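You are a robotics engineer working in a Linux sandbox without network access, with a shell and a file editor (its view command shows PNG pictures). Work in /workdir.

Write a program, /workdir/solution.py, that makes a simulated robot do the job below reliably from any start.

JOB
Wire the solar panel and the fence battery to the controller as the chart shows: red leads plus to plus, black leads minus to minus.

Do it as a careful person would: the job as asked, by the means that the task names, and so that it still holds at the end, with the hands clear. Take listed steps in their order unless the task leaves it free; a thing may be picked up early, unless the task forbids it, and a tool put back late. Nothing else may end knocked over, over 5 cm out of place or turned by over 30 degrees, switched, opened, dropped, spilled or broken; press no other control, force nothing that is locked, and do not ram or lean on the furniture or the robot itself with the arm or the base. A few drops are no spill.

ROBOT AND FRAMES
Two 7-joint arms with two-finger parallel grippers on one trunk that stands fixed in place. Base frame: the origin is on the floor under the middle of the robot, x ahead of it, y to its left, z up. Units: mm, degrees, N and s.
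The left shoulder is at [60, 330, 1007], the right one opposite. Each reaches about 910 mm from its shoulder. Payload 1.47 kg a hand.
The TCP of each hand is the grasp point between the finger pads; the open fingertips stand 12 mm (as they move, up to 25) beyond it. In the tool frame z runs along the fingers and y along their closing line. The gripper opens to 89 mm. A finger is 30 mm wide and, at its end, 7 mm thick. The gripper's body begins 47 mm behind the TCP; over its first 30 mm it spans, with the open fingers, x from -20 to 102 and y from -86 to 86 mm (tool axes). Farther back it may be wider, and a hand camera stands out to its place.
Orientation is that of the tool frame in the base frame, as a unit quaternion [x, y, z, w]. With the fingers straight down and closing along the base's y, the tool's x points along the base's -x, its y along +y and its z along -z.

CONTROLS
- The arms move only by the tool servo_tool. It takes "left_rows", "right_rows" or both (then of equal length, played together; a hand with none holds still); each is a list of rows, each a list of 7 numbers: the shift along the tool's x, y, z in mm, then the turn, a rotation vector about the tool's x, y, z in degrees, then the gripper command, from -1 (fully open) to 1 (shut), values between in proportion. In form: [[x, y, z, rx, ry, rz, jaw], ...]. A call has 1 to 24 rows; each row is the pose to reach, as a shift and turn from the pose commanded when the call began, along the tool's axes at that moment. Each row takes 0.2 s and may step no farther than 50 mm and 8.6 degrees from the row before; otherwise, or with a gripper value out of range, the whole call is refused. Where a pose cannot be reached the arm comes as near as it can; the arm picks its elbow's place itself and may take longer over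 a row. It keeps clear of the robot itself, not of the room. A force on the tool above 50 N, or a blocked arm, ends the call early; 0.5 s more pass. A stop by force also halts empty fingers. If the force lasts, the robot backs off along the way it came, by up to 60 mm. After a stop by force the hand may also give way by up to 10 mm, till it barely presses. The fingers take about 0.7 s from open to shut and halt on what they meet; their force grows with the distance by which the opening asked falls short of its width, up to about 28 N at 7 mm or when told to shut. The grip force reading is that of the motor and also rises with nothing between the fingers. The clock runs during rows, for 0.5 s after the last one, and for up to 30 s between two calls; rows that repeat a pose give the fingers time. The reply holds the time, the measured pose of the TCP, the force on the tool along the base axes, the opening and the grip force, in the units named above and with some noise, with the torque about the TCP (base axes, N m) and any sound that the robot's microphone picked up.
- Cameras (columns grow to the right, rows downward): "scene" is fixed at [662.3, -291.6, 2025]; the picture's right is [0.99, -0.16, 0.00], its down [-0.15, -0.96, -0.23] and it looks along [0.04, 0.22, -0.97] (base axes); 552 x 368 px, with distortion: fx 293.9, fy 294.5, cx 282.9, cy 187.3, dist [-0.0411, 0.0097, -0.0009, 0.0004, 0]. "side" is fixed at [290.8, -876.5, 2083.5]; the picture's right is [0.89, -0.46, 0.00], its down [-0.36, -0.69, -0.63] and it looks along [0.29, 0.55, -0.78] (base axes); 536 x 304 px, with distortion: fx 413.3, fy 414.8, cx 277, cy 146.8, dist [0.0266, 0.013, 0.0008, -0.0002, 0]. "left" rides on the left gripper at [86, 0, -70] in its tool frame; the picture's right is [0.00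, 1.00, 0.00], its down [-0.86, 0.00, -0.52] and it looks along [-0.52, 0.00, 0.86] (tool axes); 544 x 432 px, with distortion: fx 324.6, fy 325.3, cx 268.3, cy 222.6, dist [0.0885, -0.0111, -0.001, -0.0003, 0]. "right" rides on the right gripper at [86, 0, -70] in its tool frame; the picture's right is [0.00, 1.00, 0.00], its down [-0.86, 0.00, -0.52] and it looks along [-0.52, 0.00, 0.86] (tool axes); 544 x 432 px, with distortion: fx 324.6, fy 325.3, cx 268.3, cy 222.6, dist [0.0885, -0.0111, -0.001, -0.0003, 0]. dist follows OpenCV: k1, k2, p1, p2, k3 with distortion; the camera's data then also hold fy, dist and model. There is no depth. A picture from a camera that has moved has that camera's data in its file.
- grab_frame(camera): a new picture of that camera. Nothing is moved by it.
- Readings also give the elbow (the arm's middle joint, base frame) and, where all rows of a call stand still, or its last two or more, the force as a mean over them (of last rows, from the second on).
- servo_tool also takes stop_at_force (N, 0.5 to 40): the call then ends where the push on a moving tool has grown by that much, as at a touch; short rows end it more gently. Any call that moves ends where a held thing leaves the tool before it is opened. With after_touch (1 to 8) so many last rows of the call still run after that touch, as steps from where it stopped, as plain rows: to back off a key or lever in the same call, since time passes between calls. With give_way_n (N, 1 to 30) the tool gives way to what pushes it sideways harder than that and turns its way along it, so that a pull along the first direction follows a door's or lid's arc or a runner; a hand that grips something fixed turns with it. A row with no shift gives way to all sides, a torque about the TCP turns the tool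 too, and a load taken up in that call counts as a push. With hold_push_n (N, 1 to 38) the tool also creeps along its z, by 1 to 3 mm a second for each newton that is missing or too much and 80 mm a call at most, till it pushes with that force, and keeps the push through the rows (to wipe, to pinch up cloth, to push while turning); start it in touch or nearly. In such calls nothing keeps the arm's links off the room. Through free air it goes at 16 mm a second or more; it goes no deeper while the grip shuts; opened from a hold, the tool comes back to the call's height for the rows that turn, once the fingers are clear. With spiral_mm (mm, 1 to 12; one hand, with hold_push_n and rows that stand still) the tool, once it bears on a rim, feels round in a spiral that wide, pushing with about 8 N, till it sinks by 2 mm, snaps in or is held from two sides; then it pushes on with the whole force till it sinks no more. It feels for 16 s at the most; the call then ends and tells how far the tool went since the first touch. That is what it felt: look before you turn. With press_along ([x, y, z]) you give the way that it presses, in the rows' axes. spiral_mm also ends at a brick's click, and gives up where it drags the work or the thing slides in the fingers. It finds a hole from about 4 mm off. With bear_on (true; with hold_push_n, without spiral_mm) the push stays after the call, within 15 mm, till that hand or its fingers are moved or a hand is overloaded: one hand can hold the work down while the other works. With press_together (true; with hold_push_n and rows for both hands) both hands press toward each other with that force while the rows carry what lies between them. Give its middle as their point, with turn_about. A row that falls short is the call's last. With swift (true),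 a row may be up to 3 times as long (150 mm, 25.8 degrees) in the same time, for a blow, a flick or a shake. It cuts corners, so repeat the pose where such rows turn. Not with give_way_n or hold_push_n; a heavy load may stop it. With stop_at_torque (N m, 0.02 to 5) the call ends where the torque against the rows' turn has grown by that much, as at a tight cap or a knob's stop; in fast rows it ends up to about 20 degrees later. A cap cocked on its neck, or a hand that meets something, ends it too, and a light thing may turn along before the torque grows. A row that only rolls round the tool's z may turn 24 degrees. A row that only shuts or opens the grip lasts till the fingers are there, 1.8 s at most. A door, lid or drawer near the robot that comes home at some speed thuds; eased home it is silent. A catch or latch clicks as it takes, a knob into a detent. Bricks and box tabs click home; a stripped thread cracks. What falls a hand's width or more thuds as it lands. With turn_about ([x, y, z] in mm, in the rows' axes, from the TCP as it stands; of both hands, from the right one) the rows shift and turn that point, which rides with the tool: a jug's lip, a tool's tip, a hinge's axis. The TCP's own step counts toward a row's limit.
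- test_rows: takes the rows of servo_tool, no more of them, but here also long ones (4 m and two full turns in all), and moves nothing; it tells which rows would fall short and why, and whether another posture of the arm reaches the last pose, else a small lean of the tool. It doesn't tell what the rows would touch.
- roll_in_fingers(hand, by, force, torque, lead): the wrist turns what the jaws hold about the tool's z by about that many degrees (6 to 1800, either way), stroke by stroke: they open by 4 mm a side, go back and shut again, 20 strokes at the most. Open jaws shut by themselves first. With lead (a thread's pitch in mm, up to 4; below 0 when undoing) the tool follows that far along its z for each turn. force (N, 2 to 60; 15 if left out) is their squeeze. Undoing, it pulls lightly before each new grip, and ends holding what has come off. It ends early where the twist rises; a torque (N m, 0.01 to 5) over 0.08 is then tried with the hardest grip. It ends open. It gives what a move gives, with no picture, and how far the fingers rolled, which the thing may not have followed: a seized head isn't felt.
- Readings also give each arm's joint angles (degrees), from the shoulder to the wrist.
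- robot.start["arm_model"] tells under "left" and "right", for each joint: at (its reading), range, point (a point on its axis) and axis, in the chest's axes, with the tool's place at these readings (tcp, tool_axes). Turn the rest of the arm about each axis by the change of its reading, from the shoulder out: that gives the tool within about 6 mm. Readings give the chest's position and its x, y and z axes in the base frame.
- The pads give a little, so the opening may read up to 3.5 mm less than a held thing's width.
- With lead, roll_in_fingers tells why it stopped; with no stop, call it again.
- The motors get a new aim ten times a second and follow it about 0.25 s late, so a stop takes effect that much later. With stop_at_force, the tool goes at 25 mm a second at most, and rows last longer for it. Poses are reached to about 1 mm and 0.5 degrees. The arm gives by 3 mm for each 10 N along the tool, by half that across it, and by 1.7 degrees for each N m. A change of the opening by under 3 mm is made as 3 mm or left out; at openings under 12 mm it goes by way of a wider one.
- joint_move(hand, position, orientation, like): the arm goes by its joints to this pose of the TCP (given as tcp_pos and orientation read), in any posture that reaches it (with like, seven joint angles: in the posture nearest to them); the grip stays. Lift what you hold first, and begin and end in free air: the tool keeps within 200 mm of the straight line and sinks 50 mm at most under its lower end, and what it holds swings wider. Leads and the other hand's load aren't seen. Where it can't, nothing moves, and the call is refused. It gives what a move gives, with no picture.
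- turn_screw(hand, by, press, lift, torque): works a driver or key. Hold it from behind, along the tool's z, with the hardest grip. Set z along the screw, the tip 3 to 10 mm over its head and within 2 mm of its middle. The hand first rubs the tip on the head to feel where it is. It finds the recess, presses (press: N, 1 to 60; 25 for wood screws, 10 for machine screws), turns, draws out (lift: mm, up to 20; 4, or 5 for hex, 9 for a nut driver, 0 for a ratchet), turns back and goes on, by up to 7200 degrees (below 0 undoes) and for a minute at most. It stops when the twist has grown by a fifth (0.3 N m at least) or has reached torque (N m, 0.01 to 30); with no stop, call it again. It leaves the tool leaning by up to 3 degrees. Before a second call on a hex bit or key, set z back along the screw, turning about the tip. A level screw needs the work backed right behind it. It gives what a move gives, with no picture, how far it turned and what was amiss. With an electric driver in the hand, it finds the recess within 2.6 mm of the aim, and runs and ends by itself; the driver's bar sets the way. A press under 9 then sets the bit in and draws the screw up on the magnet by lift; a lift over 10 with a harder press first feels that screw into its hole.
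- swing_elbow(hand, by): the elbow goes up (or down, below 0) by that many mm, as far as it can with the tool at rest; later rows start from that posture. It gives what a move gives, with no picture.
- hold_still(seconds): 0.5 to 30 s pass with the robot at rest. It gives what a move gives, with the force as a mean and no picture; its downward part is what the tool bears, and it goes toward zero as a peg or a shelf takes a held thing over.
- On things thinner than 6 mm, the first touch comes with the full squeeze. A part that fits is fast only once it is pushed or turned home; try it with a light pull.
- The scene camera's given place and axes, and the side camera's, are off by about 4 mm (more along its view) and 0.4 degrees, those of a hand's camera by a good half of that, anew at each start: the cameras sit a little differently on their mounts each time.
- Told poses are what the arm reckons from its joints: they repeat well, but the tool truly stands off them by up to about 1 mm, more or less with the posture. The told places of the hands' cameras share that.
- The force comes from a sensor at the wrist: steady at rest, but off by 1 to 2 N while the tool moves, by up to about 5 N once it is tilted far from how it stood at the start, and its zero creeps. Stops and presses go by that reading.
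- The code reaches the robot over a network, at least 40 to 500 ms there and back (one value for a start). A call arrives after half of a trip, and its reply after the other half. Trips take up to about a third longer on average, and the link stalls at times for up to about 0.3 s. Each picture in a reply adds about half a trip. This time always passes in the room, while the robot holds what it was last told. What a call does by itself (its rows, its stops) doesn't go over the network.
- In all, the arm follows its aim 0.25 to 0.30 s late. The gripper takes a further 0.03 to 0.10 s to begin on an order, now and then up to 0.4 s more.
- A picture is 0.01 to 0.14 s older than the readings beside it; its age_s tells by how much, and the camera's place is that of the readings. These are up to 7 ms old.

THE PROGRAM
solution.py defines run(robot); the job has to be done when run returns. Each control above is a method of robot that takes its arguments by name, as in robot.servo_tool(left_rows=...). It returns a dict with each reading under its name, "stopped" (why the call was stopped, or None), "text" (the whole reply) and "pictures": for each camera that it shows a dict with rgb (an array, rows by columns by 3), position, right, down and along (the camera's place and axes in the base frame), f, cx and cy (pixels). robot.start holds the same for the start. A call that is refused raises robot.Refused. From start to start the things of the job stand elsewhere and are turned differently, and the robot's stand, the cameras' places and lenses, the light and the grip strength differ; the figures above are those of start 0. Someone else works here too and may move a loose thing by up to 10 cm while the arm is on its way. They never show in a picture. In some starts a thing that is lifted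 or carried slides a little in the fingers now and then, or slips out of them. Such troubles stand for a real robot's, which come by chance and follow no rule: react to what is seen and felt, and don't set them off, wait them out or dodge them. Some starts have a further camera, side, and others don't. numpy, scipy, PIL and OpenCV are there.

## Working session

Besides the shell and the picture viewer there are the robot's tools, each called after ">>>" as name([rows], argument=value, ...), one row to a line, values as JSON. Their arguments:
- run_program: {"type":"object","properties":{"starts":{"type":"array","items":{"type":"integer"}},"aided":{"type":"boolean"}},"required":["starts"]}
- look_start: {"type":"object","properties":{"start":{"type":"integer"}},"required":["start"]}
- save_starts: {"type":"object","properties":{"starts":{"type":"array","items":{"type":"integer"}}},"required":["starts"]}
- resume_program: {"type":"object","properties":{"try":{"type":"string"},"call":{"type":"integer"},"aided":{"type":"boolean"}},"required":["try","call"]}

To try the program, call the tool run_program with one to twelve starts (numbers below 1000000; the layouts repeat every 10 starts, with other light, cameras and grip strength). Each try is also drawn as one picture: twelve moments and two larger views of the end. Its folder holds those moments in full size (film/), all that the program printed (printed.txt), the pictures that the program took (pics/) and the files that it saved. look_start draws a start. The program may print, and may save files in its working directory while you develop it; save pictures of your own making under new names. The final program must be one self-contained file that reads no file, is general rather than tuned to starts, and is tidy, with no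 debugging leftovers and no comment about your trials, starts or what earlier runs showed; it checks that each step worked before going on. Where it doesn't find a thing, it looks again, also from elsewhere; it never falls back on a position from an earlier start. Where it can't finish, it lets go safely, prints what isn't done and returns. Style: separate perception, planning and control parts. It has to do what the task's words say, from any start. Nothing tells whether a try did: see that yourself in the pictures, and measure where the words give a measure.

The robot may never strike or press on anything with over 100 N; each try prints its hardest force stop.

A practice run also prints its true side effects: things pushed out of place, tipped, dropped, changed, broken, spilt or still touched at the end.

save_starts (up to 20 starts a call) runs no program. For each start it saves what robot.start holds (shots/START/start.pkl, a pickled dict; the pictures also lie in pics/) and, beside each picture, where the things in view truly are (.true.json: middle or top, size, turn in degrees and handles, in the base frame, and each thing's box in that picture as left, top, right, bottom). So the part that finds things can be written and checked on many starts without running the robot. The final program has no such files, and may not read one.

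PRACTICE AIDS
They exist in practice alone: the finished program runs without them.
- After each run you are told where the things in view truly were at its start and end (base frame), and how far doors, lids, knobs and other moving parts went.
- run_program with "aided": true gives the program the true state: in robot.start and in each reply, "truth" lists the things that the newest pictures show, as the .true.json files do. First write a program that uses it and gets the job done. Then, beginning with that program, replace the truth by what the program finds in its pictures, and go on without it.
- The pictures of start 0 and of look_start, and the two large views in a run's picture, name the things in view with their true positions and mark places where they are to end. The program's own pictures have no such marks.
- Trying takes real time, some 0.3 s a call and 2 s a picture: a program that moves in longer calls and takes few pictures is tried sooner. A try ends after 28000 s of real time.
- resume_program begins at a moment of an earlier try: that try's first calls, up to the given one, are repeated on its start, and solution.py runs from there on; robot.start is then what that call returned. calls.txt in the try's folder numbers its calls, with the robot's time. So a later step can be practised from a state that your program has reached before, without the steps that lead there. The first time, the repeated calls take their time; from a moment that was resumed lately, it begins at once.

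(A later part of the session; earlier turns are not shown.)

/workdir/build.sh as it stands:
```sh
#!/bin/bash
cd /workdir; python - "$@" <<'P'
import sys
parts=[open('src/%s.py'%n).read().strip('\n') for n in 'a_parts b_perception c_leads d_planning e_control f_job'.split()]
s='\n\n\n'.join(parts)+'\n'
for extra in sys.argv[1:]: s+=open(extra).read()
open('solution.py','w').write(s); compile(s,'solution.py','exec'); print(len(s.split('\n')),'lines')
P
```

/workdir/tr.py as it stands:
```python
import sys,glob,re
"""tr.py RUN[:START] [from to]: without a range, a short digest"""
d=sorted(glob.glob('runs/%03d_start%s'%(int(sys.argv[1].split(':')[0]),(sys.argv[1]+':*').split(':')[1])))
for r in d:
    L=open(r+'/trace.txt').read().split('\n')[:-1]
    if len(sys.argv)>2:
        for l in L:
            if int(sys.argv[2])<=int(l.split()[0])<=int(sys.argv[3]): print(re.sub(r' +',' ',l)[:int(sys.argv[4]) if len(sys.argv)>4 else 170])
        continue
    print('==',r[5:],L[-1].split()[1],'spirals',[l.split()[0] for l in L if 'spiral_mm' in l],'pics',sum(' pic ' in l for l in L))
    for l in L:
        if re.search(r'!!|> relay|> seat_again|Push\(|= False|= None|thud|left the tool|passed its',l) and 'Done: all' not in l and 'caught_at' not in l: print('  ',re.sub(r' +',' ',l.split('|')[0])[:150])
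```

```bash
cd /workdir && cat src/f_job.py
```

```text
# ============================================================================
# The job
# ============================================================================

DEVICE_ON = {LEFT: 'panel', RIGHT: 'battery'}
COLOURS_ON = {LEFT: ('black', 'red'), RIGHT: ('red', 'black')}      # the inner sockets first
SURVEY_SPOTS = {    # the camera's x and y, the hand's heading and tilt
    LEFT: ((510, 200, -15, 50), (530, 20, -25, 50)), RIGHT: ((500, -240, 10, 50), (440, -80, -10, 56))}
ATTEMPTS = 10               # for each lead, in each round
ROUNDS = 3
SEATED_GAP = 2.3            # a plug that looks to stand out farther than this is not home
TOW_FARTHER = (190, 240, 0, 140)    # in turn, each time that a plug is towed toward the controller
CLEAR_LEAD = 1.15           # the score above which a lead is taken as found


@dataclass(frozen=True)
class Terminal:
    """One of the eight sockets: the side whose arm and leads serve it, its colour and the device it is on."""
    side: int
    colour: str
    kind: str

    def __str__(self):
        pair = f' {DEVICE_ON[self.side]}' if self.kind == 'controller' else ''
        return f"the {self.kind}'s{pair} {'plus' if self.colour == 'red' else 'minus'} socket"


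def terminals(side, colour):
    """A lead's two sockets, in the order that leaves its second plug lying where no other cord runs."""
    ends = [Terminal(side, colour, kind) for kind in ('controller', DEVICE_ON[side])]
    return ends[::-1] if (side, colour) == (RIGHT, 'black') else ends


TERMINALS = [terminal for side in (RIGHT, LEFT) for colour in COLOURS_ON[side] for terminal in terminals(side, colour)]


class Job:
    """What is known of the bench, and the steps that wire it."""

    def __init__(self, robot):
        self.arms = {side: Arm(robot, side) for side in (LEFT, RIGHT)}
        self.devices = {}
        self.seated = {}        # for each terminal with a plug in it, how far that stands out
        self.tows = itertools.cycle(TOW_FARTHER)
        self.bench = None
        self.battery_home = None
        self.battery_slid = False

    # ---- What is known -----------------------------------------------------

    def socket(self, terminal):
        pair = terminal.side if terminal.kind == 'controller' else 0
        return self.devices[terminal.kind].socket(terminal.colour, pair)

    def seated_plugs(self, side, colour):
        return [self.socket(end).seated_plug for end in terminals(side, colour) if end in self.seated]

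    def undone(self, ends):
        return [end for end in ends if self.seated.get(end, np.inf) > SEATED_GAP]

    def device_boxes(self, *but):
        return np.vstack([device.boxes for kind, device in self.devices.items() if kind not in but])

    @property
    def obstacles(self):
        return np.vstack([self.device_boxes(), *(self.socket(end).seated_plug.boxes for end in self.seated)])

    def clutter(self, leads, colour):
        others = [lead.points for other, lead in leads.items() if other != colour]
        return Clutter(self.obstacles, [plug for lead in leads.values() for plug in lead.plugs],
                       np.vstack([np.zeros((0, 3)), *others]))

    @property
    def bench_front(self):
        return self.devices['controller'].face[0] - WORK_STRIP

    @property
    def battery_planner(self):
        plugs = [self.socket(end).seated_plug.boxes for end in self.seated if end.kind != 'battery']
        return BatteryPlanner(self.battery_home, self.devices['controller'],
                              np.vstack([self.device_boxes('battery'), *plugs]), self.bench_front)

    def place(self, ahead, left, up=0.0):
        """A point measured from the bench under the middle of the controller's face."""
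        return at_height(self.devices['controller'].face, self.bench) + (ahead, left, up)

    # ---- Looking -----------------------------------------------------------

    def survey(self):
        """Find the three devices and the bench's height, and calibrate both cameras on the way."""
        for back, height, skew in ((0, 1040, 0), (35, 1050, 15), (60, 1070, -15)):
            views = {LEFT: [], RIGHT: []}
            for side, arm in self.arms.items():
                for x, y, heading, tilt in SURVEY_SPOTS[side]:
                    arm.move(camera_pose((x - back, y, height), heading + skew, tilt))
                    views[side].append(arm.look())
                self.park(arm)
                arm.calibrate(views[side] + [arm.look()])
            controller = find_devices(views[LEFT], np.arange(700.0, 861.0, 8.0)).get('controller')
            if controller is None:
                continue
            self.bench = controller.face[2] + 3 - SOCKET_HEIGHT
            heights = [self.bench + SOCKET_HEIGHT]
            found = {side: find_devices(views[side], heights) for side in views}
            self.devices = {**self.devices, **found[RIGHT], **found[LEFT]}
            if len(self.devices) == 3:
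                return
        missing = {'controller', 'panel', 'battery'} - set(self.devices)
        raise Setback(f"cannot find the {' or the '.join(sorted(missing))}")

    def look_at(self, arm, target, headings, tilts, distances):
        """A view of a target from the first pose that suits, or None if none does."""
        pose = view_pose(target, arm.side, self.device_boxes(), headings, tilts, distances)
        if pose is None:
            return None
        arm.asked_opening = FULL_OPENING
        for _ in range(2):
            try:
                arm.travel(pose, self.obstacles, self.bench)
                return arm.look()
            except Setback:
                self.unwind(arm)
        return None

    def find_battery(self):
        """Measure the battery's pose afresh, since it stands loose. Where someone else puts it, there it belongs."""
        arm, known = self.arms[RIGHT], self.devices['battery']
        looks = [(known.face, known.heading)] + [(self.place(x, y, SOCKET_HEIGHT), heading) for x, y, heading in (
            (-40, -220, 0), (-60, -120, 25), (0, -300, -25), (-60, -120, -25), (60, -260, 25))]
        for target, heading in looks:
            view = self.look_at(arm, target, (heading, 0), (58, 48), (290, 350))
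            if view is not None:
                battery = tracked_battery(view, known) or find_devices([view], [known.face[2]]).get('battery')
                if battery is not None:
                    moved = level_distance(battery.face, known.face) > 30 and not self.battery_slid
                    if moved or self.battery_home is None:
                        self.battery_home = battery_state(battery)
                    self.devices['battery'] = battery
                    return battery
        raise Setback('cannot find the battery')

    def bench_map(self, view, colour, middle, reach):
        seated = [self.socket(end).seated_plug for end in self.seated]
        front = self.bench_front - 15
        area = (max(middle[0] - reach, front - 70), middle[0] + reach, middle[1] - reach, middle[1] + reach)
        return BenchMap(view, colour, self.bench, front, self.device_boxes(), seated, area)

    def find_leads(self, side, wanted):
        """The leads of a side by colour, looking from more places until the wanted ones show."""
        spots = [(-100, 390), (40, 390), (-110, 200), (-130, 520), (130, 300), (-120, 40)]
        if any(self.seated_plugs(side, colour) for colour in wanted):
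            spots.insert(0, (-110, 240))
        leads, maps = {}, []
        for count, (x, y) in enumerate(spots, 1):
            target = self.place(x, side * y)
            view = self.look_at(self.arms[side], target, (0, -side * 25, side * 25), (33, 42), (380, 320))
            for colour in COLOURS_ON[side] if view is not None else ():
                maps.append(self.bench_map(view, colour, target, 330))
                seated = self.seated_plugs(side, colour)
                lead = maps[-1].seated_lead(*seated) if len(seated) == 2 else maps[-1].lead(*seated)
                if lead is not None and lead.score > (leads[colour].score if colour in leads else CLEAR_LEAD):
                    leads[colour] = lead
            if all(colour in leads and (count > 1 or leads[colour].beyond_doubt) for colour in wanted):
                return leads
        for colour in [colour for colour in wanted if colour not in leads and not self.seated_plugs(side, colour)]:
            parts = [chart.partial_lead() for chart in maps if chart.colour == colour]
            parts = [part for part in parts if part is not None and part.score > 0.4]
            if parts:
                leads[colour] = max(parts, key=lambda part: part.score)
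        return leads

    def hover(self, arm, colour, point, heading, attempt):
        """The map of a near view of a point that is about to be grasped; each attempt looks from another side."""
        heading = heading + (0, 30, -30)[attempt % 3]
        view = self.look_at(arm, point, (heading, 0, -arm.side * 40), (33, 45, 55), (245, 300, 360))
        if view is None:
            raise Setback('there is no place from which to look closely')
        return self.bench_map(view, colour, point, 70)

    def check_sockets(self, side):
        """Look at the plugs of a side, from more places if in doubt, and note any that stands out or is gone."""
        for kind in ('controller', DEVICE_ON[side]):
            gaps = {end: np.inf for end in self.seated if end.side == side and end.kind == kind}
            for turn in (0, 30, -30):
                doubtful = [end for end in gaps if gaps[end] > SEATED_GAP]
                if not doubtful:
                    break
                socket = self.socket(doubtful[0])
                view = self.look_at(self.arms[side], socket.seated_plug.middle, (socket.heading + turn,), (48, 56),
                                    (240, 300))
                for end in doubtful if view is not None else ():
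                    gaps[end] = min(gaps[end], plug_gap(view, self.socket(end)))
            self.seated = {end: gap for end, gap in {**self.seated, **gaps}.items() if gap < np.inf}

    # ---- Making room -------------------------------------------------------

    def slide(self, push):
        arm = self.arms[RIGHT]
        self.battery_slid = True
        self.unwind(arm)
        slide_battery(arm, push, self.obstacles, self.bench)
        self.devices['battery'] = battery_at(push.states[-1])
        self.rise(arm, TRAVEL_HEIGHT)

    def move_battery_aside(self):
        """Slide the battery aside if it stands in the way, after moving any lead that it would run over or shut in."""
        relaid = []
        for _ in range(12):
            battery = self.find_battery()
            begun = any(end.side == RIGHT for end in self.seated)
            pushes = self.battery_planner.pushes_aside(battery, slack=8 if begun else 0)
            if not pushes:
                return
            sweep = np.vstack([battery_boxes(push.states) for push in pushes])
            loose = [colour for colour in COLOURS_ON[RIGHT] if not self.seated_plugs(RIGHT, colour)]
            leads = self.find_leads(RIGHT, loose)
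            for colour in [colour for colour in loose if colour in leads and relaid.count(colour) < 3]:
                lead, clutter = leads[colour], self.clutter(leads, colour)
                shut_in = (colour not in relaid
                           and takeable_plug(lead, RIGHT, clutter.with_boxes(sweep[-1:]), 'battery') is None)
                if point_gaps(lead.points, sweep).min() < (150 if shut_in else 3):
                    if self.relay(self.arms[RIGHT], colour, lead, clutter, sweep):
                        relaid.append(colour)
                        break
            else:
                self.slide(pushes[0])
        raise Setback('the battery is still in the way')

    def put_battery_back(self):
        """Slide the battery back to where it stood, if it is far from there."""
        for _ in range(6):
            try:
                self.unwind(self.arms[RIGHT])
                battery = self.find_battery()
                pushes = self.battery_planner.pushes_back(battery)
                if not pushes:
                    return
                self.slide(pushes[0])
            except Setback as setback:
                print(f'Setback while putting the battery back: {setback}')
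                self.recover(self.arms[RIGHT])

    def relay(self, arm, colour, lead, clutter, *keep_clear, plug_first=False):
        """Lay a loose lead where its plugs are easy to take, clear of some further boxes; False if it is out of reach.

        A cord that is caught at the battery's edge is only drawn free.
        """
        side, battery = arm.side, self.devices['battery']
        caught = caught_at(lead, battery)
        choice = takeable_handle(handles(lead, caught, plug_first), side, clutter, self.bench, self.bench_front)
        if choice is None:
            return False
        handle, grasp = choice
        take(arm, grasp, self.obstacles, self.bench, lift=0.8)
        least, most = (0.8, 2 * CORD_WIDTH - 2) if handle.plug is None else (CORD_WIDTH + 1, grasp.opening)
        if not least < arm.opening < most:
            raise Setback(f'the fingers missed the {colour} lead')
        if caught is None:
            home = at_height(self.devices[DEVICE_ON[side]].socket(colour).mouth, self.bench) + (-45, side * 60, 0)
            laying = laying_poses(home, handle, grasp, side, clutter.with_boxes(*keep_clear), self.bench_front)
            lifted = reachable(arm.pose.shifted(min(handle.hang, 110) * UP), side)
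            arm.creep(lifted, *route([lifted, laying[0]], side, hand_boxes(arm.opening), self.obstacles,
                                     self.bench + handle.hang + 35), *laying[1:])
        else:
            away = direction(heading_of(lead.cord[caught] - battery_state(battery)[:3]))
            arm.move(reachable(arm.pose.shifted(45 * away + 8 * UP), side), step=4, stop_at_force=TUG_FORCE)
        let_go(arm, arm.opening + 20, 40 * UP)
        return True

    # ---- Wiring ------------------------------------------------------------

    def wire(self, side, colour):
        """Seat both plugs of a lead, trying again after each setback."""
        arm, setbacks = self.arms[side], 0
        for attempt in range(ATTEMPTS):
            undone = self.undone(terminals(side, colour))
            if not undone:
                return
            terminal = undone[0]
            try:
                self.unwind(arm)
                if side == RIGHT:
                    self.move_battery_aside()
                if terminal in self.seated:
                    self.seat_again(arm, terminal)
                else:
                    self.connect(arm, terminal, attempt, stuck=setbacks % 3 == 2)
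                setbacks = 0
            except Setback as setback:
                print(f'Setback at {terminal}: {setback}')
                setbacks += 1
                self.recover(arm)
                self.check_sockets(side)

    def connect(self, arm, terminal, attempt, stuck):
        """Bring a loose plug into a socket; or, if it lies badly or the job is stuck, move its lead."""
        side, colour = terminal.side, terminal.colour
        anchor = next((end for end in terminals(side, colour) if end in self.seated), None)
        leads = self.find_leads(side, [colour])
        lead = leads.get(colour)
        clutter = self.clutter({colour: lead} if lead and attempt >= ATTEMPTS - 2 else leads, colour)
        plug = takeable_plug(lead, side, clutter, terminal.kind) if lead and not stuck else None
        if plug and (anchor or caught_at(lead, self.devices['battery']) is None):
            self.deliver(arm, terminal, *self.pick_up(arm, plug, clutter, terminal, attempt))
        elif anchor:
            self.seat_again(arm, anchor, anew=True)
        elif not lead:
            raise Setback(f'cannot find the {colour} lead')
        elif not self.relay(arm, colour, lead, clutter, plug_first=attempt % 4 == 3):
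            raise Setback(f'the {colour} lead cannot be reached')

    def pick_up(self, arm, plug, clutter, terminal, attempt):
        """Look closely at a lying plug and lift it; gives the hand's tilt and how much higher than planned it holds."""
        near = self.hover(arm, terminal.colour, plug.middle, plug.heading, attempt).plug_near(plug)
        grasp = plug_grasp(near, arm.side, clutter, terminal.kind)
        if near.score < 0.5 or grasp is None:
            raise Setback(f'the {terminal.colour} plug cannot be taken where it was seen')
        rise = take(arm, grasp, self.obstacles, self.bench, lift=1.5)
        if not arm.holds_plug:
            raise Setback(f'the fingers have no square hold on the {terminal.colour} plug')
        arm.creep(arm.pose.shifted(10 * UP - 10 * direction(grasp.pose.heading)))
        return grasp.pose.tilt, rise

    def seat_again(self, arm, terminal, anew=False):
        """Draw a plug out and seat it afresh: because it stands out, or to tow its lead's other plug anew."""
        plug, tilt = self.socket(terminal).seated_plug, 20
        plug.middle -= max(self.seated[terminal], 0) * direction(plug.heading)
        draw_out(arm, plug, tilt, self.obstacles, self.bench)
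        del self.seated[terminal]
        self.deliver(arm, terminal, tilt, 0.0, anew)

    def deliver(self, arm, terminal, tilt, rise, anew=False):
        """Carry the held plug to a socket, seat it and let go."""
        side, socket = arm.side, self.socket(terminal)
        trailing = not self.seated_plugs(side, terminal.colour)
        farther = next(self.tows) if trailing and terminal.kind == 'controller' else 0
        poses = carrying_poses(arm.pose, socket, side, self.devices[DEVICE_ON[side]], self.bench, self.bench_front,
                               trailing, anew, farther)
        arm.creep(*route(poses, side, held_shape(tilt), self.obstacles, self.bench + CARRY_HEIGHT))
        self.seated[terminal] = PLUG_TIP - PLUG_NOSE        # after a setback, it may be left standing there
        self.insert(arm, socket, tilt, rise)
        self.seated[terminal] = 0.0
        let_go(arm, 24, 60 * UP - 15 * direction(socket.heading))

    def insert(self, arm, socket, tilt, rise):
        """Line the held plug up with a socket by sight and seat it; look again if the first try fails."""
        level = grip_pose(Plug(np.zeros(3), 0.0), tilt).shifted(rise * UP)
        for _ in range(2):
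            if not arm.holds_plug:
                raise Setback('the plug has slipped out of the fingers')
            view = arm.look()
            frame = arm.frame @ level.frame.T
            offset = held_plug_offset(view, arm.pose.tcp - frame @ level.tcp, frame)
            seen = find_socket(view, socket)
            if seen is None or offset is None:
                raise Setback('the socket is not where it was seen' if seen is None else 'the held plug does not show')
            middle = seen.mouth - level_frame(seen.heading) @ (offset + (PLUG_TIP, 0, -rise))
            if Insertion(arm, grip_pose(Plug(middle, seen.heading), tilt), seen.mouth).carry_out():
                return
            arm.go(arm.pose.shifted(-30 * direction(seen.heading)), step=4, stop_at_force=35)
            arm.creep(socket_view_pose(seen))
        raise Setback('the plug does not go home')

    # ---- Resting and recovering --------------------------------------------

    def rise(self, arm, height):
        if arm.pose.tcp[2] < self.bench + height:
            arm.move(reachable(arm.pose.at_height(self.bench + height), arm.side), step=25)

    def unwind(self, arm):
        """Bring the arm back to its plain posture, high over its side of the bench."""
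        self.rise(arm, 260)
        arm.swing(HandPose(self.place(-170, arm.side * 300, 270), 0.0, 33.0))

    def park(self, arm):
        if self.bench is not None:
            self.rise(arm, 260)
        arm.swing(HandPose(np.array([450.0, arm.side * 450.0, 1050.0]), arm.side * 10.0, 20.0))

    def lower(self, arm):
        """Bring what the hand holds down to the open bench; if the hand is stopped high up, try another way."""
        for _ in range(3):
            arm.move(release_pose(arm.pose, arm.side, self.obstacles, self.bench, self.bench_front),
                     step=15, stop_at_force=7)
            if arm.pose.tcp[2] < self.bench + 90:
                return
            arm.shift(30 * UP, step=15, stop_at_force=TUG_FORCE)

    def recover(self, arm):
        """Lay down whatever the hand holds, open it and lift it clear."""
        try:
            if arm.asked_opening == 0:
                if arm.opening > 0.8 and arm.pose.tcp[2] > self.bench + 45:
                    self.lower(arm)
                arm.grip(26)
            self.rise(arm, TRAVEL_HEIGHT)
        except Setback as setback:
            print(f'Setback while letting go: {setback}')

    def wire_side(self, side):
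        """Wire the device on one side to the controller, check the result and withdraw the arm."""
        arm = self.arms[side]
        try:
            for colour in COLOURS_ON[side]:
                self.wire(side, colour)
            if side == RIGHT:
                self.put_battery_back()
            self.unwind(arm)
            self.check_sockets(side)
            self.park(arm)
        except Setback as setback:
            print(f'Setback with the {arm.name} arm: {setback}')
            self.recover(arm)

    def carry_out(self):
        for arm in self.arms.values():
            self.park(arm)
        self.survey()
        for side in (RIGHT, LEFT) * ROUNDS:
            if any(end.side == side for end in self.undone(TERMINALS)):
                self.wire_side(side)


def run(robot):
    job = Job(robot)
    try:
        job.carry_out()
    except Setback as setback:
        print(f'Giving up: {setback}')
        for arm in job.arms.values():
            job.recover(arm)
    undone = ', '.join(map(str, job.undone(TERMINALS)))
    print(f'Not done: no plug is seated in {undone}.' if undone else 'Done: all eight plugs are seated.')
```

```bash
cd /workdir && cp -r src old/src_040 && ./build.sh dev.py && cat dev.py | head -80
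```

```text
1867 lines


# ---- development tracing ----
import pickle as _pk, time as _tm, traceback as _tb
_LOG=[]; _T={'t':0,'truth':[],'n':0,'pic':0}; _OUT=open('trace.txt','w')
def _p(*a):
    print('%4d %5.0fs'%(_T['n'],_T['t']),*a,file=_OUT,flush=True)
def _f(v):
    if isinstance(v,Plug): return 'P(%s %.0f s%.2f)'%(np.round(v.middle,1),v.heading,v.score)
    if isinstance(v,Lead): return 'L(%s s%.2f)'%(' '.join(map(_f,v.plugs)),v.score)
    if isinstance(v,Device): return '%s(%s %.1f)'%(v.kind,np.round(v.face,1),v.heading)
    if isinstance(v,Socket): return 'S(%s %.1f)'%(np.round(v.mouth,1),v.heading)
    if isinstance(v,HandPose): return 'H(%s %.0f %.0f)'%(np.round(v.tcp),v.heading,v.tilt)
    if isinstance(v,Grasp): return 'G(%s %d)'%(_f(v.pose),v.opening)
    if isinstance(v,Handle): return 'Handle(%s hang %d %s)'%(np.round(v.point),v.hang,'plug' if v.plug else 'cord')
    if isinstance(v,Push): return 'Push(%d %.2f %d)'%(v.turn,v.bend,v.length)
    if isinstance(v,dict): return '{'+', '.join('%s:%s'%(k,_f(x)) for k,x in v.items())+'}'
    if isinstance(v,(list,tuple)): return '['+', '.join(map(_f,v))+']'
    if isinstance(v,np.ndarray): return str(np.round(v,1)) if v.size<6 else '..'
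    if isinstance(v,float): return '%.1f'%v
    if isinstance(v,(str,int,np.integer,Terminal,bool,np.bool_,type(None))): return str(v)
    return '.'
def _truth():
    return ' '.join('%s%s/%d%s'%(t['name'][0] if 'plug' in t['name'] else 'BAT',[int(c) for c in t['centre']],wrapped(t['yaw']+90),'' if t['tilt'] in(0,90) else '~%d'%t['tilt']) for t in _T['truth'] if 'lead' not in t['name'])
def _wrap(owner,name,before=False,truth=False):
    fn=getattr(owner,name,None) if owner else globals().get(name)
    if fn is None: return
    def w(*a,**k):
        if before: _p('>',name,*[x for x in map(_f,a) if x not in('.','..')])
        r=fn(*a,**k)
        if not before: _p('  ',name,'=',_f(r),('| '+_truth()) if truth else '')
        return r
    setattr(owner,name,w) if owner else globals().__setitem__(name,w)
for _n in 'mount_error find_devices tracked_battery caught_at take find_socket held_plug_offset plug_gap plug_grasp_ carrying_poses laying_poses release_pose'.split(): _wrap(None,_n,truth=_n in('tracked_battery',))
for _n in 'connect relay check_sockets recover insert seat_again'.split(): _wrap(Job,_n,before=True)
_wrap(None,'take',before=True); _wrap(None,'takeable_handle'); _wrap(Job,'find_leads',truth=True)
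_wrap(BenchMap,'plug_near',truth=True); _wrap(BatteryPlanner,'pushes_aside'); _wrap(BatteryPlanner,'pushes_back')
Insertion.plug_in=Insertion.carry_out
for _n in 'plug_in find_hole push_home holds_against_pull'.split(): _wrap(Insertion,_n)
Insertion.carry_out=Insertion.plug_in
_call=Arm.call
def _c(s,control,**k):
    _T['n']+=1; _call(s,control,**k); r=s.reply; _T['t']=r['time_s']
    rows=k.get(s.name+'_rows'); heard=[l for l in r['text'].split('\n') if l.startswith('heard')]
    small=rows and max(np.linalg.norm(x[:3]) for x in rows)<12
    if 'by' in k: _p('      elbow by %.0f'%k['by'],'left %.0f'%elbow_correction(s.elbow,s.pose,s.side),'q',np.round(r[s.name+'_joint angles']).astype(int),np.round(s.pose.tcp,1))
    if r['stopped'] or heard or small or np.linalg.norm(s.force)>6:
        _p('      .',np.round(s.pose.tcp,1),'f',s.force,'w',s.opening,(r['stopped'] or '')[:60],*heard,*[x for x in k if x=='spiral_mm'])
Arm.call=_c
_mv=Arm.move
def _m(s,*poses,**k):
    ok=_mv(s,*poses,**k)
    if not ok and not s.reply['stopped']: _p('   SHORT at',_f(s.pose),'q',np.round(s.reply[s.name+'_joint angles']),'goal',_f(list(poses)),[l for l in s.reply['text'].split('\n') if not l.startswith(('left_','right_','time','chest'))])
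    return ok
Arm.move=_m
_rec=Job.recover; _T['set']=0
def _r(s,arm):
    _rec(s,arm); _T['set']+=1
    if _T['set']>=12: raise SystemError('too many setbacks')
Job.recover=_r
def _look(s):
    r=s.robot.grab_frame(camera=s.name); _T['n']+=1; _T['truth']=r.get('truth',[]); _T['pic']+=1; pic=r['pictures'][s.name]
    tag=[f.f_code.co_name for f in [x[0] for x in _tb.walk_stack(_tb.sys._getframe())][1:6] if f.f_code.co_name not in('w','look_at')][0]
    _LOG.append(dict(tag=tag,n=_T['n'],pic=dict(pic),tcp=s.pose.tcp,tool=s.frame,opening=s.opening,err=s.mount_error,truth=_T['truth'],side=s.side))
    _p('   pic',_T['pic'],tag,_f(s.pose),'q',np.round(s.reply[s.name+'_joint angles']).astype(int))
    return View(pic,s.pose.tcp,s.frame,s.opening,s.mount_error)
Arm.look=_look
_run=run; _print=print
def run(robot):
    globals()['print']=lambda *a,**k:(_print(*a,**k),_p('!!',*a)) if 'file' not in k else _print(*a,**k)
    try: _run(robot)
    except SystemError as e: _print(e)
    finally: _print('TRUTH',_truth()); _pk.dump(_LOG,open('log.pkl','wb')); _print('time',_T['t'],'calls',_T['n'])
```

>>> run_program(starts=[210,211,212,213,214,215,216,217,218,219])

```text
start 210: the program ran to its end; ended at 841 s after 396 calls; force stops 0; side effects: none; picture: runs/041_start210/film.png
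truly, at the start (base frame, mm): red lead middle [551.0, 420.0, 743.0]; red plug middle [646.0, 479.0, 747.0], turned -73.0 degrees; red plug middle [662.0, 427.0, 747.0], turned -73.0 degrees; black lead middle [586.0, 305.0, 743.0]; black plug middle [670.0, 377.0, 747.0], turned -63.0 degrees; black plug middle [695.0, 329.0, 747.0], turned -63.0 degrees; red lead middle [568.0, -335.0, 743.0]; red plug middle [676.0, -307.0, 747.0], turned -89.0 degrees; red plug middle [677.0, -361.0, 747.0], turned -89.0 degrees; black lead middle [718.0, -381.0, 743.0]; black plug middle [784.0, -286.0, 747.0], turned -69.0 degrees; black plug middle [803.0, -336.0, 747.0], turned -69.0 degrees
truly, at the end (base frame, mm): red lead middle [583.0, 192.0, 765.0]; red plug middle [686.0, 265.0, 778.0], turned -90.0 degrees; red plug middle [686.0, 114.0, 778.0], turned -90.0 degrees; black lead middle [591.0, 149.0, 771.0]; black plug middle [686.0, 70.0, 778.0], turned -90.0 degrees; black plug middle [686.0, 220.0, 778.0], turned -75.0 degrees; red lead middle [558.0, -84.0, 759.0]; red plug middle [686.0, 10.0, 778.0], turned -89.0 degrees; red plug middle [599.0, -171.0, 778.0], turned -49.0 degrees; black lead middle [586.0, -135.0, 778.0]; black plug middle [686.0, -35.0, 778.0], turned -89.0 degrees; black plug middle [628.0, -204.0, 778.0], turned -50.0 degrees; fence battery middle [659.0, -148.0, 793.0], turned -48.0 degrees
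Setback at the controller's battery plus socket: the arm fell short of its goal
Done: all eight plugs are seated.
TRUTH 
time 841.0 calls 396

start 211: the program ran to its end; ended at 645 s after 314 calls; force stops 0; side effects: none; picture: runs/041_start211/film.png
truly, at the start (base frame, mm): red lead middle [770.0, 485.0, 743.0]; red plug middle [881.0, 474.0, 747.0], turned -110.0 degrees; red plug middle [863.0, 423.0, 747.0], turned -110.0 degrees; black lead middle [542.0, 328.0, 743.0]; black plug middle [641.0, 377.0, 747.0], turned -78.0 degrees; black plug middle [652.0, 324.0, 747.0], turned -78.0 degrees; red lead middle [615.0, -298.0, 743.0]; red plug middle [726.0, -301.0, 747.0], turned -106.0 degrees; red plug middle [712.0, -353.0, 747.0], turned -106.0 degrees; black lead middle [665.0, -406.0, 743.0]; black plug middle [775.0, -414.0, 747.0], turned -108.0 degrees; black plug middle [759.0, -465.0, 747.0], turned -108.0 degrees
truly, at the end (base frame, mm): red lead middle [584.0, 190.0, 761.0]; red plug middle [687.0, 265.0, 778.0], turned -89.0 degrees; red plug middle [686.0, 114.0, 778.0], turned -90.0 degrees; black lead middle [584.0, 145.0, 759.0]; black plug middle [686.0, 220.0, 778.0], turned -89.0 degrees; black plug middle [686.0, 70.0, 778.0], turned -90.0 degrees; red lead middle [596.0, -75.0, 770.0]; red plug middle [694.0, -153.0, 778.0], turned 102.0 degrees; red plug middle [687.0, 10.0, 778.0], turned -90.0 degrees; black lead middle [601.0, -113.0, 766.0]; black plug middle [685.0, -198.0, 778.0], turned -101.0 degrees; black plug middle [686.0, -35.0, 778.0], turned -89.0 degrees
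Done: all eight plugs are seated.
TRUTH 
time 644.7 calls 314

start 212: the program ran to its end; ended at 920 s after 393 calls; force stops 0; side effects: none; picture: runs/041_start212/film.png
truly, at the start (base frame, mm): red lead middle [598.0, 600.0, 743.0]; red plug middle [708.0, 582.0, 747.0], turned -113.0 degrees; red plug middle [687.0, 532.0, 747.0], turned -113.0 degrees; black lead middle [576.0, 284.0, 743.0]; black plug middle [648.0, 369.0, 747.0], turned -54.0 degrees; black plug middle [679.0, 325.0, 747.0], turned -54.0 degrees; red lead middle [788.0, -142.0, 743.0]; red plug middle [890.0, -188.0, 747.0], turned -128.0 degrees; red plug middle [855.0, -229.0, 747.0], turned -128.0 degrees; black lead middle [694.0, -511.0, 743.0]; black plug middle [764.0, -425.0, 747.0], turned -53.0 degrees; black plug middle [797.0, -468.0, 747.0], turned -53.0 degrees; fence battery middle [624.0, -88.0, 793.0], turned -70.0 degrees
truly, at the end (base frame, mm): red lead middle [584.0, 190.0, 761.0]; red plug middle [686.0, 266.0, 778.0], turned -90.0 degrees; red plug middle [687.0, 115.0, 778.0], turned -90.0 degrees; black lead middle [584.0, 145.0, 759.0]; black plug middle [687.0, 220.0, 778.0], turned -90.0 degrees; black plug middle [686.0, 70.0, 778.0], turned -90.0 degrees; red lead middle [538.0, -57.0, 756.0]; red plug middle [687.0, 10.0, 778.0], turned -89.0 degrees; red plug middle [558.0, -132.0, 778.0], turned -56.0 degrees; black lead middle [549.0, -89.0, 782.0]; black plug middle [583.0, -170.0, 778.0], turned -56.0 degrees; black plug middle [686.0, -34.0, 778.0], turned -91.0 degrees
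Done: all eight plugs are seated.
TRUTH 
time 920.3 calls 393

start 213: the program ran to its end; ended at 920 s after 399 calls; force stops 0; side effects: none; picture: runs/041_start213/film.png
truly, at the start (base frame, mm): red lead middle [604.0, 569.0, 743.0]; red plug middle [715.0, 558.0, 747.0], turned -110.0 degrees; red plug middle [697.0, 507.0, 747.0], turned -110.0 degrees; black lead middle [534.0, 331.0, 743.0]; black plug middle [641.0, 361.0, 747.0], turned -88.0 degrees; black plug middle [643.0, 307.0, 747.0], turned -88.0 degrees; red lead middle [757.0, -293.0, 743.0]; red plug middle [853.0, -237.0, 747.0], turned -74.0 degrees; red plug middle [868.0, -289.0, 747.0], turned -73.0 degrees; black lead middle [563.0, -403.0, 743.0]; black plug middle [673.0, -395.0, 747.0], turned -100.0 degrees; black plug middle [664.0, -448.0, 747.0], turned -100.0 degrees; fence battery middle [705.0, -190.0, 793.0], turned -121.0 degrees
truly, at the end (base frame, mm): red lead middle [583.0, 190.0, 761.0]; red plug middle [685.0, 265.0, 778.0], turned -90.0 degrees; red plug middle [687.0, 114.0, 778.0], turned -90.0 degrees; black lead middle [584.0, 145.0, 759.0]; black plug middle [686.0, 220.0, 778.0], turned -90.0 degrees; black plug middle [686.0, 70.0, 778.0], turned -90.0 degrees; red lead middle [576.0, -41.0, 759.0]; red plug middle [687.0, 10.0, 778.0], turned -90.0 degrees; red plug middle [665.0, -139.0, 778.0], turned -122.0 degrees; black lead middle [583.0, -83.0, 762.0]; black plug middle [641.0, -177.0, 778.0], turned -122.0 degrees; black plug middle [687.0, -35.0, 777.0], turned -90.0 degrees; fence battery middle [704.0, -190.0, 793.0], turned -122.0 degrees
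Done: all eight plugs are seated.
TRUTH 
time 919.4 calls 399

start 214: the program ran to its end; ended at 739 s after 368 calls; force stops 0; side effects: none; picture: runs/041_start214/film.png
truly, at the start (base frame, mm): red lead middle [716.0, 513.0, 743.0]; red plug middle [821.0, 549.0, 747.0], turned -85.0 degrees; red plug middle [825.0, 495.0, 747.0], turned -85.0 degrees; black lead middle [545.0, 313.0, 743.0]; black plug middle [643.0, 365.0, 747.0], turned -76.0 degrees; black plug middle [656.0, 312.0, 747.0], turned -76.0 degrees; red lead middle [605.0, -337.0, 743.0]; red plug middle [708.0, -294.0, 747.0], turned -81.0 degrees; red plug middle [716.0, -347.0, 747.0], turned -81.0 degrees; black lead middle [567.0, -494.0, 743.0]; black plug middle [648.0, -418.0, 747.0], turned -61.0 degrees; black plug middle [674.0, -466.0, 747.0], turned -61.0 degrees; fence battery middle [618.0, -66.0, 793.0], turned -54.0 degrees
truly, at the end (base frame, mm): red lead middle [583.0, 190.0, 760.0]; red plug middle [686.0, 265.0, 777.0], turned -90.0 degrees; red plug middle [687.0, 115.0, 778.0], turned -90.0 degrees; black lead middle [585.0, 145.0, 759.0]; black plug middle [687.0, 220.0, 778.0], turned -90.0 degrees; black plug middle [687.0, 70.0, 778.0], turned -90.0 degrees; red lead middle [558.0, -63.0, 764.0]; red plug middle [563.0, -133.0, 778.0], turned -42.0 degrees; red plug middle [686.0, 10.0, 778.0], turned -89.0 degrees; black lead middle [562.0, -83.0, 767.0]; black plug middle [597.0, -162.0, 778.0], turned -42.0 degrees; black plug middle [687.0, -34.0, 778.0], turned -92.0 degrees
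Done: all eight plugs are seated.
TRUTH 
time 738.7 calls 368

start 215: the program ran to its end; ended at 715 s after 359 calls; force stops 0; side effects: none; picture: runs/041_start215/film.png
truly, at the start (base frame, mm): red lead middle [758.0, 412.0, 743.0]; red plug middle [842.0, 485.0, 747.0], turned -63.0 degrees; red plug middle [867.0, 437.0, 747.0], turned -63.0 degrees; black lead middle [578.0, 452.0, 743.0]; black plug middle [689.0, 451.0, 747.0], turned -104.0 degrees; black plug middle [675.0, 399.0, 747.0], turned -104.0 degrees; red lead middle [559.0, -270.0, 743.0]; red plug middle [669.0, -285.0, 747.0], turned -111.0 degrees; red plug middle [649.0, -335.0, 747.0], turned -111.0 degrees; black lead middle [662.0, -422.0, 743.0]; black plug middle [772.0, -434.0, 747.0], turned -110.0 degrees; black plug middle [753.0, -485.0, 747.0], turned -110.0 degrees; fence battery middle [647.0, -150.0, 793.0], turned -116.0 degrees
truly, at the end (base frame, mm): red lead middle [583.0, 190.0, 761.0]; red plug middle [686.0, 266.0, 778.0], turned -90.0 degrees; red plug middle [686.0, 115.0, 778.0], turned -90.0 degrees; black lead middle [584.0, 145.0, 759.0]; black plug middle [686.0, 220.0, 778.0], turned -90.0 degrees; black plug middle [687.0, 70.0, 778.0], turned -90.0 degrees; red lead middle [584.0, -22.0, 760.0]; red plug middle [649.0, -112.0, 778.0], turned -132.0 degrees; red plug middle [687.0, 10.0, 778.0], turned -90.0 degrees; black lead middle [573.0, -53.0, 765.0]; black plug middle [619.0, -145.0, 778.0], turned -132.0 degrees; black plug middle [686.0, -35.0, 777.0], turned -90.0 degrees; fence battery middle [679.0, -169.0, 793.0], turned -132.0 degrees
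Done: all eight plugs are seated.
TRUTH 
time 715.4 calls 359

start 216: the program ran to its end; ended at 615 s after 318 calls; force stops 0; side effects: none; picture: runs/041_start216/film.png
truly, at the start (base frame, mm): red lead middle [665.0, 463.0, 743.0]; red plug middle [741.0, 544.0, 747.0], turned -57.0 degrees; red plug middle [771.0, 499.0, 747.0], turned -57.0 degrees; black lead middle [593.0, 415.0, 744.0]; black plug middle [703.0, 415.0, 747.0], turned -105.0 degrees; black plug middle [690.0, 359.0, 747.0], turned -106.0 degrees; red lead middle [667.0, -312.0, 743.0]; red plug middle [777.0, -296.0, 747.0], turned -96.0 degrees; red plug middle [772.0, -350.0, 747.0], turned -96.0 degrees; black lead middle [749.0, -511.0, 743.0]; black plug middle [842.0, -452.0, 747.0], turned -72.0 degrees; black plug middle [859.0, -503.0, 747.0], turned -72.0 degrees; fence battery middle [774.0, -178.0, 793.0], turned -91.0 degrees
truly, at the end (base frame, mm): red lead middle [584.0, 190.0, 761.0]; red plug middle [687.0, 266.0, 778.0], turned -90.0 degrees; red plug middle [686.0, 115.0, 778.0], turned -90.0 degrees; black lead middle [585.0, 145.0, 759.0]; black plug middle [686.0, 220.0, 778.0], turned -90.0 degrees; black plug middle [687.0, 70.0, 778.0], turned -90.0 degrees; red lead middle [607.0, -84.0, 770.0]; red plug middle [714.0, -154.0, 778.0], turned -136.0 degrees; red plug middle [687.0, 10.0, 778.0], turned -90.0 degrees; black lead middle [615.0, -120.0, 769.0]; black plug middle [713.0, -199.0, 778.0], turned -91.0 degrees; black plug middle [687.0, -35.0, 778.0], turned -90.0 degrees
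Done: all eight plugs are seated.
TRUTH 
time 615.3 calls 318

start 217: the program ran to its end; ended at 718 s after 351 calls; force stops 1, the hardest at 50 N; side effects: none; picture: runs/041_start217/film.png
truly, at the start (base frame, mm): red lead middle [581.0, 502.0, 743.0]; red plug middle [674.0, 562.0, 747.0], turned -69.0 degrees; red plug middle [688.0, 520.0, 747.0], turned -68.0 degrees; black lead middle [648.0, 441.0, 743.0]; black plug middle [756.0, 466.0, 747.0], turned -91.0 degrees; black plug middle [755.0, 412.0, 747.0], turned -91.0 degrees; red lead middle [669.0, -348.0, 743.0]; red plug middle [759.0, -283.0, 747.0], turned -68.0 degrees; red plug middle [779.0, -334.0, 747.0], turned -68.0 degrees; black lead middle [801.0, -357.0, 743.0]; black plug middle [904.0, -306.0, 747.0], turned -107.0 degrees; black plug middle [888.0, -358.0, 747.0], turned -107.0 degrees
truly, at the end (base frame, mm): red lead middle [583.0, 190.0, 761.0]; red plug middle [685.0, 265.0, 778.0], turned -90.0 degrees; red plug middle [686.0, 114.0, 778.0], turned -90.0 degrees; black lead middle [585.0, 145.0, 759.0]; black plug middle [687.0, 220.0, 778.0], turned -90.0 degrees; black plug middle [686.0, 70.0, 778.0], turned -90.0 degrees; red lead middle [609.0, -48.0, 762.0]; red plug middle [686.0, 10.0, 778.0], turned -90.0 degrees; red plug middle [715.0, -143.0, 778.0], turned -91.0 degrees; black lead middle [636.0, -88.0, 764.0]; black plug middle [685.0, -35.0, 778.0], turned -89.0 degrees; black plug middle [715.0, -188.0, 778.0], turned -92.0 degrees
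Done: all eight plugs are seated.
TRUTH 
time 717.6 calls 351

start 218: the program ran to its end; ended at 635 s after 329 calls; force stops 0; side effects: none; picture: runs/041_start218/film.png
truly, at the start (base frame, mm): red lead middle [651.0, 501.0, 743.0]; red plug middle [745.0, 562.0, 747.0], turned -71.0 degrees; red plug middle [762.0, 510.0, 747.0], turned -71.0 degrees; black lead middle [625.0, 432.0, 769.0]; black plug middle [728.0, 388.0, 749.0], turned 158.0 degrees; black plug middle [688.0, 356.0, 747.0], turned -165.0 degrees; red lead middle [660.0, -294.0, 743.0]; red plug middle [772.0, -291.0, 747.0], turned -102.0 degrees; red plug middle [760.0, -343.0, 747.0], turned -102.0 degrees; black lead middle [603.0, -421.0, 743.0]; black plug middle [714.0, -424.0, 747.0], turned -106.0 degrees; black plug middle [700.0, -476.0, 747.0], turned -106.0 degrees
truly, at the end (base frame, mm): red lead middle [583.0, 189.0, 764.0]; red plug middle [686.0, 266.0, 778.0], turned -90.0 degrees; red plug middle [687.0, 114.0, 778.0], turned -90.0 degrees; black lead middle [584.0, 149.0, 761.0]; black plug middle [686.0, 220.0, 778.0], turned -90.0 degrees; black plug middle [686.0, 70.0, 778.0], turned -82.0 degrees; red lead middle [586.0, -37.0, 761.0]; red plug middle [656.0, -124.0, 778.0], turned -117.0 degrees; red plug middle [686.0, 10.0, 778.0], turned -90.0 degrees; black lead middle [579.0, -75.0, 763.0]; black plug middle [636.0, -164.0, 778.0], turned -117.0 degrees; black plug middle [687.0, -35.0, 778.0], turned -90.0 degrees
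Done: all eight plugs are seated.
TRUTH 
time 635.0 calls 329

start 219: the program ran to its end; ended at 688 s after 310 calls; force stops 0; side effects: none; picture: runs/041_start219/film.png
truly, at the start (base frame, mm): red lead middle [615.0, 555.0, 743.0]; red plug middle [725.0, 570.0, 747.0], turned -96.0 degrees; red plug middle [719.0, 516.0, 747.0], turned -96.0 degrees; black lead middle [625.0, 337.0, 743.0]; black plug middle [710.0, 409.0, 747.0], turned -63.0 degrees; black plug middle [734.0, 361.0, 747.0], turned -63.0 degrees; red lead middle [547.0, -276.0, 743.0]; red plug middle [635.0, -208.0, 747.0], turned -66.0 degrees; red plug middle [657.0, -257.0, 747.0], turned -66.0 degrees; black lead middle [786.0, -461.0, 743.0]; black plug middle [881.0, -403.0, 747.0], turned -72.0 degrees; black plug middle [897.0, -454.0, 747.0], turned -72.0 degrees; fence battery middle [771.0, -162.0, 793.0], turned -90.0 degrees
truly, at the end (base frame, mm): red lead middle [583.0, 191.0, 764.0]; red plug middle [686.0, 266.0, 778.0], turned -90.0 degrees; red plug middle [687.0, 115.0, 778.0], turned -90.0 degrees; black lead middle [587.0, 152.0, 767.0]; black plug middle [686.0, 70.0, 778.0], turned -90.0 degrees; black plug middle [687.0, 220.0, 778.0], turned 91.0 degrees; red lead middle [597.0, -69.0, 760.0]; red plug middle [687.0, 10.0, 778.0], turned -90.0 degrees; red plug middle [711.0, -139.0, 778.0], turned -91.0 degrees; black lead middle [615.0, -113.0, 766.0]; black plug middle [710.0, -184.0, 778.0], turned -91.0 degrees; black plug middle [686.0, -35.0, 778.0], turned -90.0 degrees
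Done: all eight plugs are seated.
TRUTH 
time 687.7 calls 310
```

```bash
cd /workdir && python tr.py 041:210 | head -60; echo; grep -n -i "force\|blocked" runs/041_start217/trace.txt | head -20
```

```text
== 041_start210 841s spirals [] pics 49
    17 30s pushes_aside = [Push(270 0.00 110)] 
    56 117s !! Setback at the controller's battery plus socket: the arm fell short of its goal
    63 127s . [ 585.1 -379.4 993.2] f [ 0.4 -0.2 -0.1] w 26.0 heard: thud
    222 490s pushes_back = [Push(90 0.30 70), Push(90 -0.15 20)] 

28:  32    49s       . [ 746.5 -294.2  768.3] f [-0.6 -0.5  0.5] w 40.2 stopped in row 13 (right hand): the force on the tool change
65:  66   128s       . [ 639.3 -190.1  768.1] f [ 0.  -0.3  0.8] w 35.7 stopped in row 13 (right hand): the force on the tool change
103: 102   183s       . [ 872.4 -356.8  768.4] f [-0.1 -0.7  1. ] w 41.3 stopped in row 13 (right hand): the force on the tool change
105: 104   185s       . [ 872.4 -356.9  770.7] f [-0.4 -0.9  2. ] w 14.0 stopped in row 2 (right hand): the force on the tool passed 
112: 110   215s       . [ 685.1 -189.1  801.6] f [-0.1 -0.3  0.2] w 14.0 stopped in row 6 (right hand): the force on the tool changed
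132: 129   268s       . [ 686.2 -188.8  801.2] f [-0.7 -0.1  0.2] w 14.0 stopped in row 7 (right hand): the force on the tool changed
178: 175   365s       . [ 688.3 -314.7  765.2] f [-0.1 -0.7  0.9] w 35.7 stopped in row 12 (right hand): the force on the tool change
187: 182   388s       . [671.5 -35.4 797.4] f [ 2.5  0.5 -1. ] w 14.0 stopped in row 9 (right hand): the force on the tool changed
230: 222   448s       . [740.  412.4 769. ] f [ 0.1 -0.2  1. ] w 35.7 stopped in row 12 (left hand): the force on the tool changed
239: 230   484s       . [665.4  69.  801.9] f [ 2.6 -0.3 -1. ] w 14.0 stopped in row 9 (left hand): the force on the tool changed 
265: 257   528s       . [608.6 256.3 768.8] f [-0.6 -0.3  0.2] w 36.0 stopped in row 12 (left hand): the force on the tool changed
274: 264   540s       . [662.5 219.6 800.9] f [ 2.5 -0.6 -0.6] w 14.0 stopped in row 8 (left hand): the force on the tool changed 
299: 287   578s       . [673.7 514.6 768.9] f [-0.2 -0.1  0.6] w 35.7 stopped in row 13 (left hand): the force on the tool changed
334: 322   657s       . [602.2 307.7 768.5] f [-0.6  0.1  0.8] w 35.7 stopped in row 13 (left hand): the force on the tool changed
343: 329   668s       . [658.  265.7 800.8] f [-0.3 -0.7 -0.1] w 14.0 stopped in row 6 (left hand): the force on the tool changed 
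```

```bash
cd /workdir && python tr.py 041:217 96 112 220; echo; python tr.py 041:210 40 66 260; sed -n 100,108p runs/041_start217/calls.txt | cut -c1-400
```

```text
 96 170s . [ 848.3 -344.2 884.5] f [ 0. -0.6 -0.1] w 88.9 
 97 170s pic 18 hover H([ 848. -344. 884.] -18 33) q [-32 71 70 64 -91 59 54]
 97 170s plug_near = P([ 889. -357.6 746.6] -18 s0.77) | 
 97 170s > take G(H([ 872. -357. 770.] -2 30) 40) 739.6
 98 172s . [ 848.3 -344. 889.6] f [-0.1 -0.3 0.1] w 41.3 
 100 175s elbow by 26 left 6 q [-25 71 59 49 -66 53 21] [ 872.2 -356.8 890. ]
 102 183s . [ 872.4 -356.8 768.4] f [-0.1 -0.7 1. ] w 41.3 stopped in row 13 (right hand): the force on the tool change
 103 184s . [ 872.3 -356.9 769.2] f [-0.3 -0.2 0.1] w 41.3 
 104 185s . [ 872.4 -356.9 770.7] f [-0.4 -0.9 2. ] w 14.0 stopped in row 2 (right hand): the force on the tool passed 
 104 185s take = 0.4 
 105 186s carrying_poses = [H([ 862. -356. 780.] -2 30), H([ 665. -383. 1005.] 35 30), H([ 665. -343. 1005.] 35 30), H([ 655. -190. 813.] 0 42)] 
 107 212s > insert S([ 730.5 -189.5 777.6] 0.4) 30 0.4
 108 212s pic 19 insert H([ 655. -190. 812.] 0 42) q [ -38 43 55 117 -115 32 99]
 108 212s held_plug_offset = [-1.5 0. 0. ] 
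 108 212s find_socket = S([ 729.9 -189.3 777.6] 0.4) 
 110 215s . [ 685.1 -189.1 801.6] f [-0.1 -0.3 0.2] w 14.0 stopped in row 6 (right hand): the force on the tool changed
 111 217s . [ 685.1 -188.9 801.4] f [-5. -1.4 1.3] w 14.0 
 112 218s . [ 685.2 -189. 801.4] f [-9.5 -2.2 1.8] w 14.0 

 41 83s elbow by -138 left -4 q [-81 61 101 155 46 -45 -90] [ 542.6 -269.6 928.9]
 42 83s pic 10 find_battery H([ 543. -270. 929.] 22 58) q [-81 61 101 155 46 -45 -90]
 42 83s tracked_battery = battery([ 652.6 -224.4 779.8] 23.4) | 
 42 83s pushes_aside = [] 
 42 83s > connect the controller's battery plus socket 0
 44 87s elbow by -32 left -7 q [ -68 50 106 112 107 -67 -125] [ 553.3 -348.4 1015.4]
 45 87s pic 11 find_leads H([ 553. -348. 1015.] 0 33) q [ -68 50 106 112 107 -67 -125]
 45 87s find_leads = {red:L(P([ 676.3 -361. 748.8] 0 s1.19) P([ 674.9 -307.2 748.8] -2 s1.16) s2.08), black:L(P([ 800.5 -335.8 748.8] 20 s0.80) P([ 781.7 -284.6 748.8] 24 s0.70) s1.39)} | 
 45 87s caught_at = None 
 47 91s . [ 633.6 -360.6 888.9] f [0.7 0. 0.8] w 88.8 
 48 91s pic 12 hover H([ 634. -361. 889.] 0 33) q [ -54 58 84 106 92 -56 -122]
 48 91s plug_near = P([ 676.9 -361.2 748.8] 0 s1.27) | 
 48 91s > take G(H([ 661. -361. 772.] 0 20) 36) 741.8
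 49 93s . [ 633.5 -360.9 891.6] f [ 0.6 -0.1 0.8] w 35.6 
 52 103s . [ 661.1 -361.5 768. ] f [ 0.1 -0.3 0.6] w 35.6 stopped in row 13 (right hand): the force on the tool change
 53 104s . [ 660.9 -361.3 768.9] f [ 0.2 -0.1 0.4] w 35.6 
 54 105s . [ 660.9 -361.8 769.1] f [ 0.4 -0.2 0.3] w 14.0 
 54 105s take = -2.8 
 55 107s carrying_poses = [H([ 650. -361. 779.] 0 20), H([ 585. -364. 1007.] 35 20), H([ 585. -203. 1007.] 35 20), H([583. 151. 835.] 15 20), H([625. 11. 815.] 0 42)] 
 56 117s SHORT at H([ 586. -363. 1002.] 34 20) q [ -46. 75. 113. 80. 100. -95. -175.] goal [H([ 650. -361. 817.] 0 20), H([ 585. -364. 1007.] 35 20), H([ 585. -203. 1007.] 35 20), H([583. 151. 835.] 15 20), H([625. 11. 817.] 0 42), H([625. 11. 815.] 0 42)] ['r
 56 117s !! Setback at the controller's battery plus socket: the arm fell short of its goal
 56 117s > recover
 56 117s release_pose = H([ 676. -468. 772.] 34 5) 
 57 118s SHORT at H([ 589. -367. 989.] 33 19) q [ -47. 76. 112. 80. 99. -94. -175.] goal [H([ 676. -468. 772.] 34 5)] ['right hand out of reach, approached as far as the arm can: row 2 (row 2: joint 6, 7 at its end (1 is at the shoulder); short by 16.0 mm and 
 58 120s SHORT at H([ 589. -366. 997.] 33 19) q [ -46. 75. 112. 79. 100. -94. -176.] goal [H([ 589. -367. 1019.] 33 19)] ['right hand out of reach, approached as far as the arm can: row 1 (row 1: joint 6, 7 at its end (1 is at the shoulder); short by 7.0 mm an
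 58 120s release_pose = H([ 589. -501. 772.] 33 5) 
 59 121s SHORT at H([ 587. -376. 977.] 33 18) q [ -47. 78. 112. 81. 98. -95. -175.] goal [H([ 589. -501. 772.] 33 5)] ['right hand out of reach, approached as far as the arm can: row 2 (row 2: joint 6, 7 at its end (1 is at the shoulder); short by 8.0 mm and 1
 60 123s SHORT at H([ 586. -375. 992.] 33 18) q [ -47. 76. 112. 79. 99. -96. -176.] goal [H([ 587. -376. 1007.] 33 18)] ['right hand out of reach, approached as far as the arm can: row 2 (row 2: joint 6, 7 at its end (1 is at the shoulder); short by 16.0 mm an
 60 123s release_pose = H([ 646. -495. 772.] 33 5) 
 61 124s SHORT at H([ 587. -381. 979.] 32 18) q [ -48. 77. 111. 80. 98. -95. -175.] goal [H([ 646. -495. 772.] 33 5)] ['right hand out of reach, approached as far as the arm can: row 2 (row 2: joint 6, 7 at its end (1 is at the shoulder); short by 15.0 mm and 
 62 126s SHORT at H([ 586. -379. 993.] 32 18) q [ -47. 75. 112. 79. 99. -96. -175.] goal [H([ 587. -381. 1009.] 32 18)] ['right hand out of reach, approached as far as the arm can: row 2 (row 2: joint 6, 7 at its end (1 is at the shoulder); short by 16.0 mm an
 63 127s . [ 585.1 -379.4 993.2] f [ 0.4 -0.2 -0.1] w 26.0 heard: thud
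 63 127s > check_sockets -1
 64 128s . [ 583.9 -378.4 1001.8] f [ 0.3 -0.2 0.1] w 26.0 
100 174.9 s swing_elbow
101 179.6 s servo_tool
102 182.9 s servo_tool
103 183.8 s servo_tool
104 185.0 s servo_tool
105 186.2 s servo_tool
106 205.4 s servo_tool
107 211.5 s servo_tool
108 211.6 s grab_frame
```

```bash
cd /workdir && grep -l "tool passed" runs/*/trace.txt; grep -h -B3 "tool passed" runs/0[23]*/trace.txt | cut -c1-170 | head -70; echo; grep -c "> take" runs/0[34]*/trace.txt | awk -F: '{s+=$2} END {print s}'
```

```text
runs/041_start217/trace.txt

666
```

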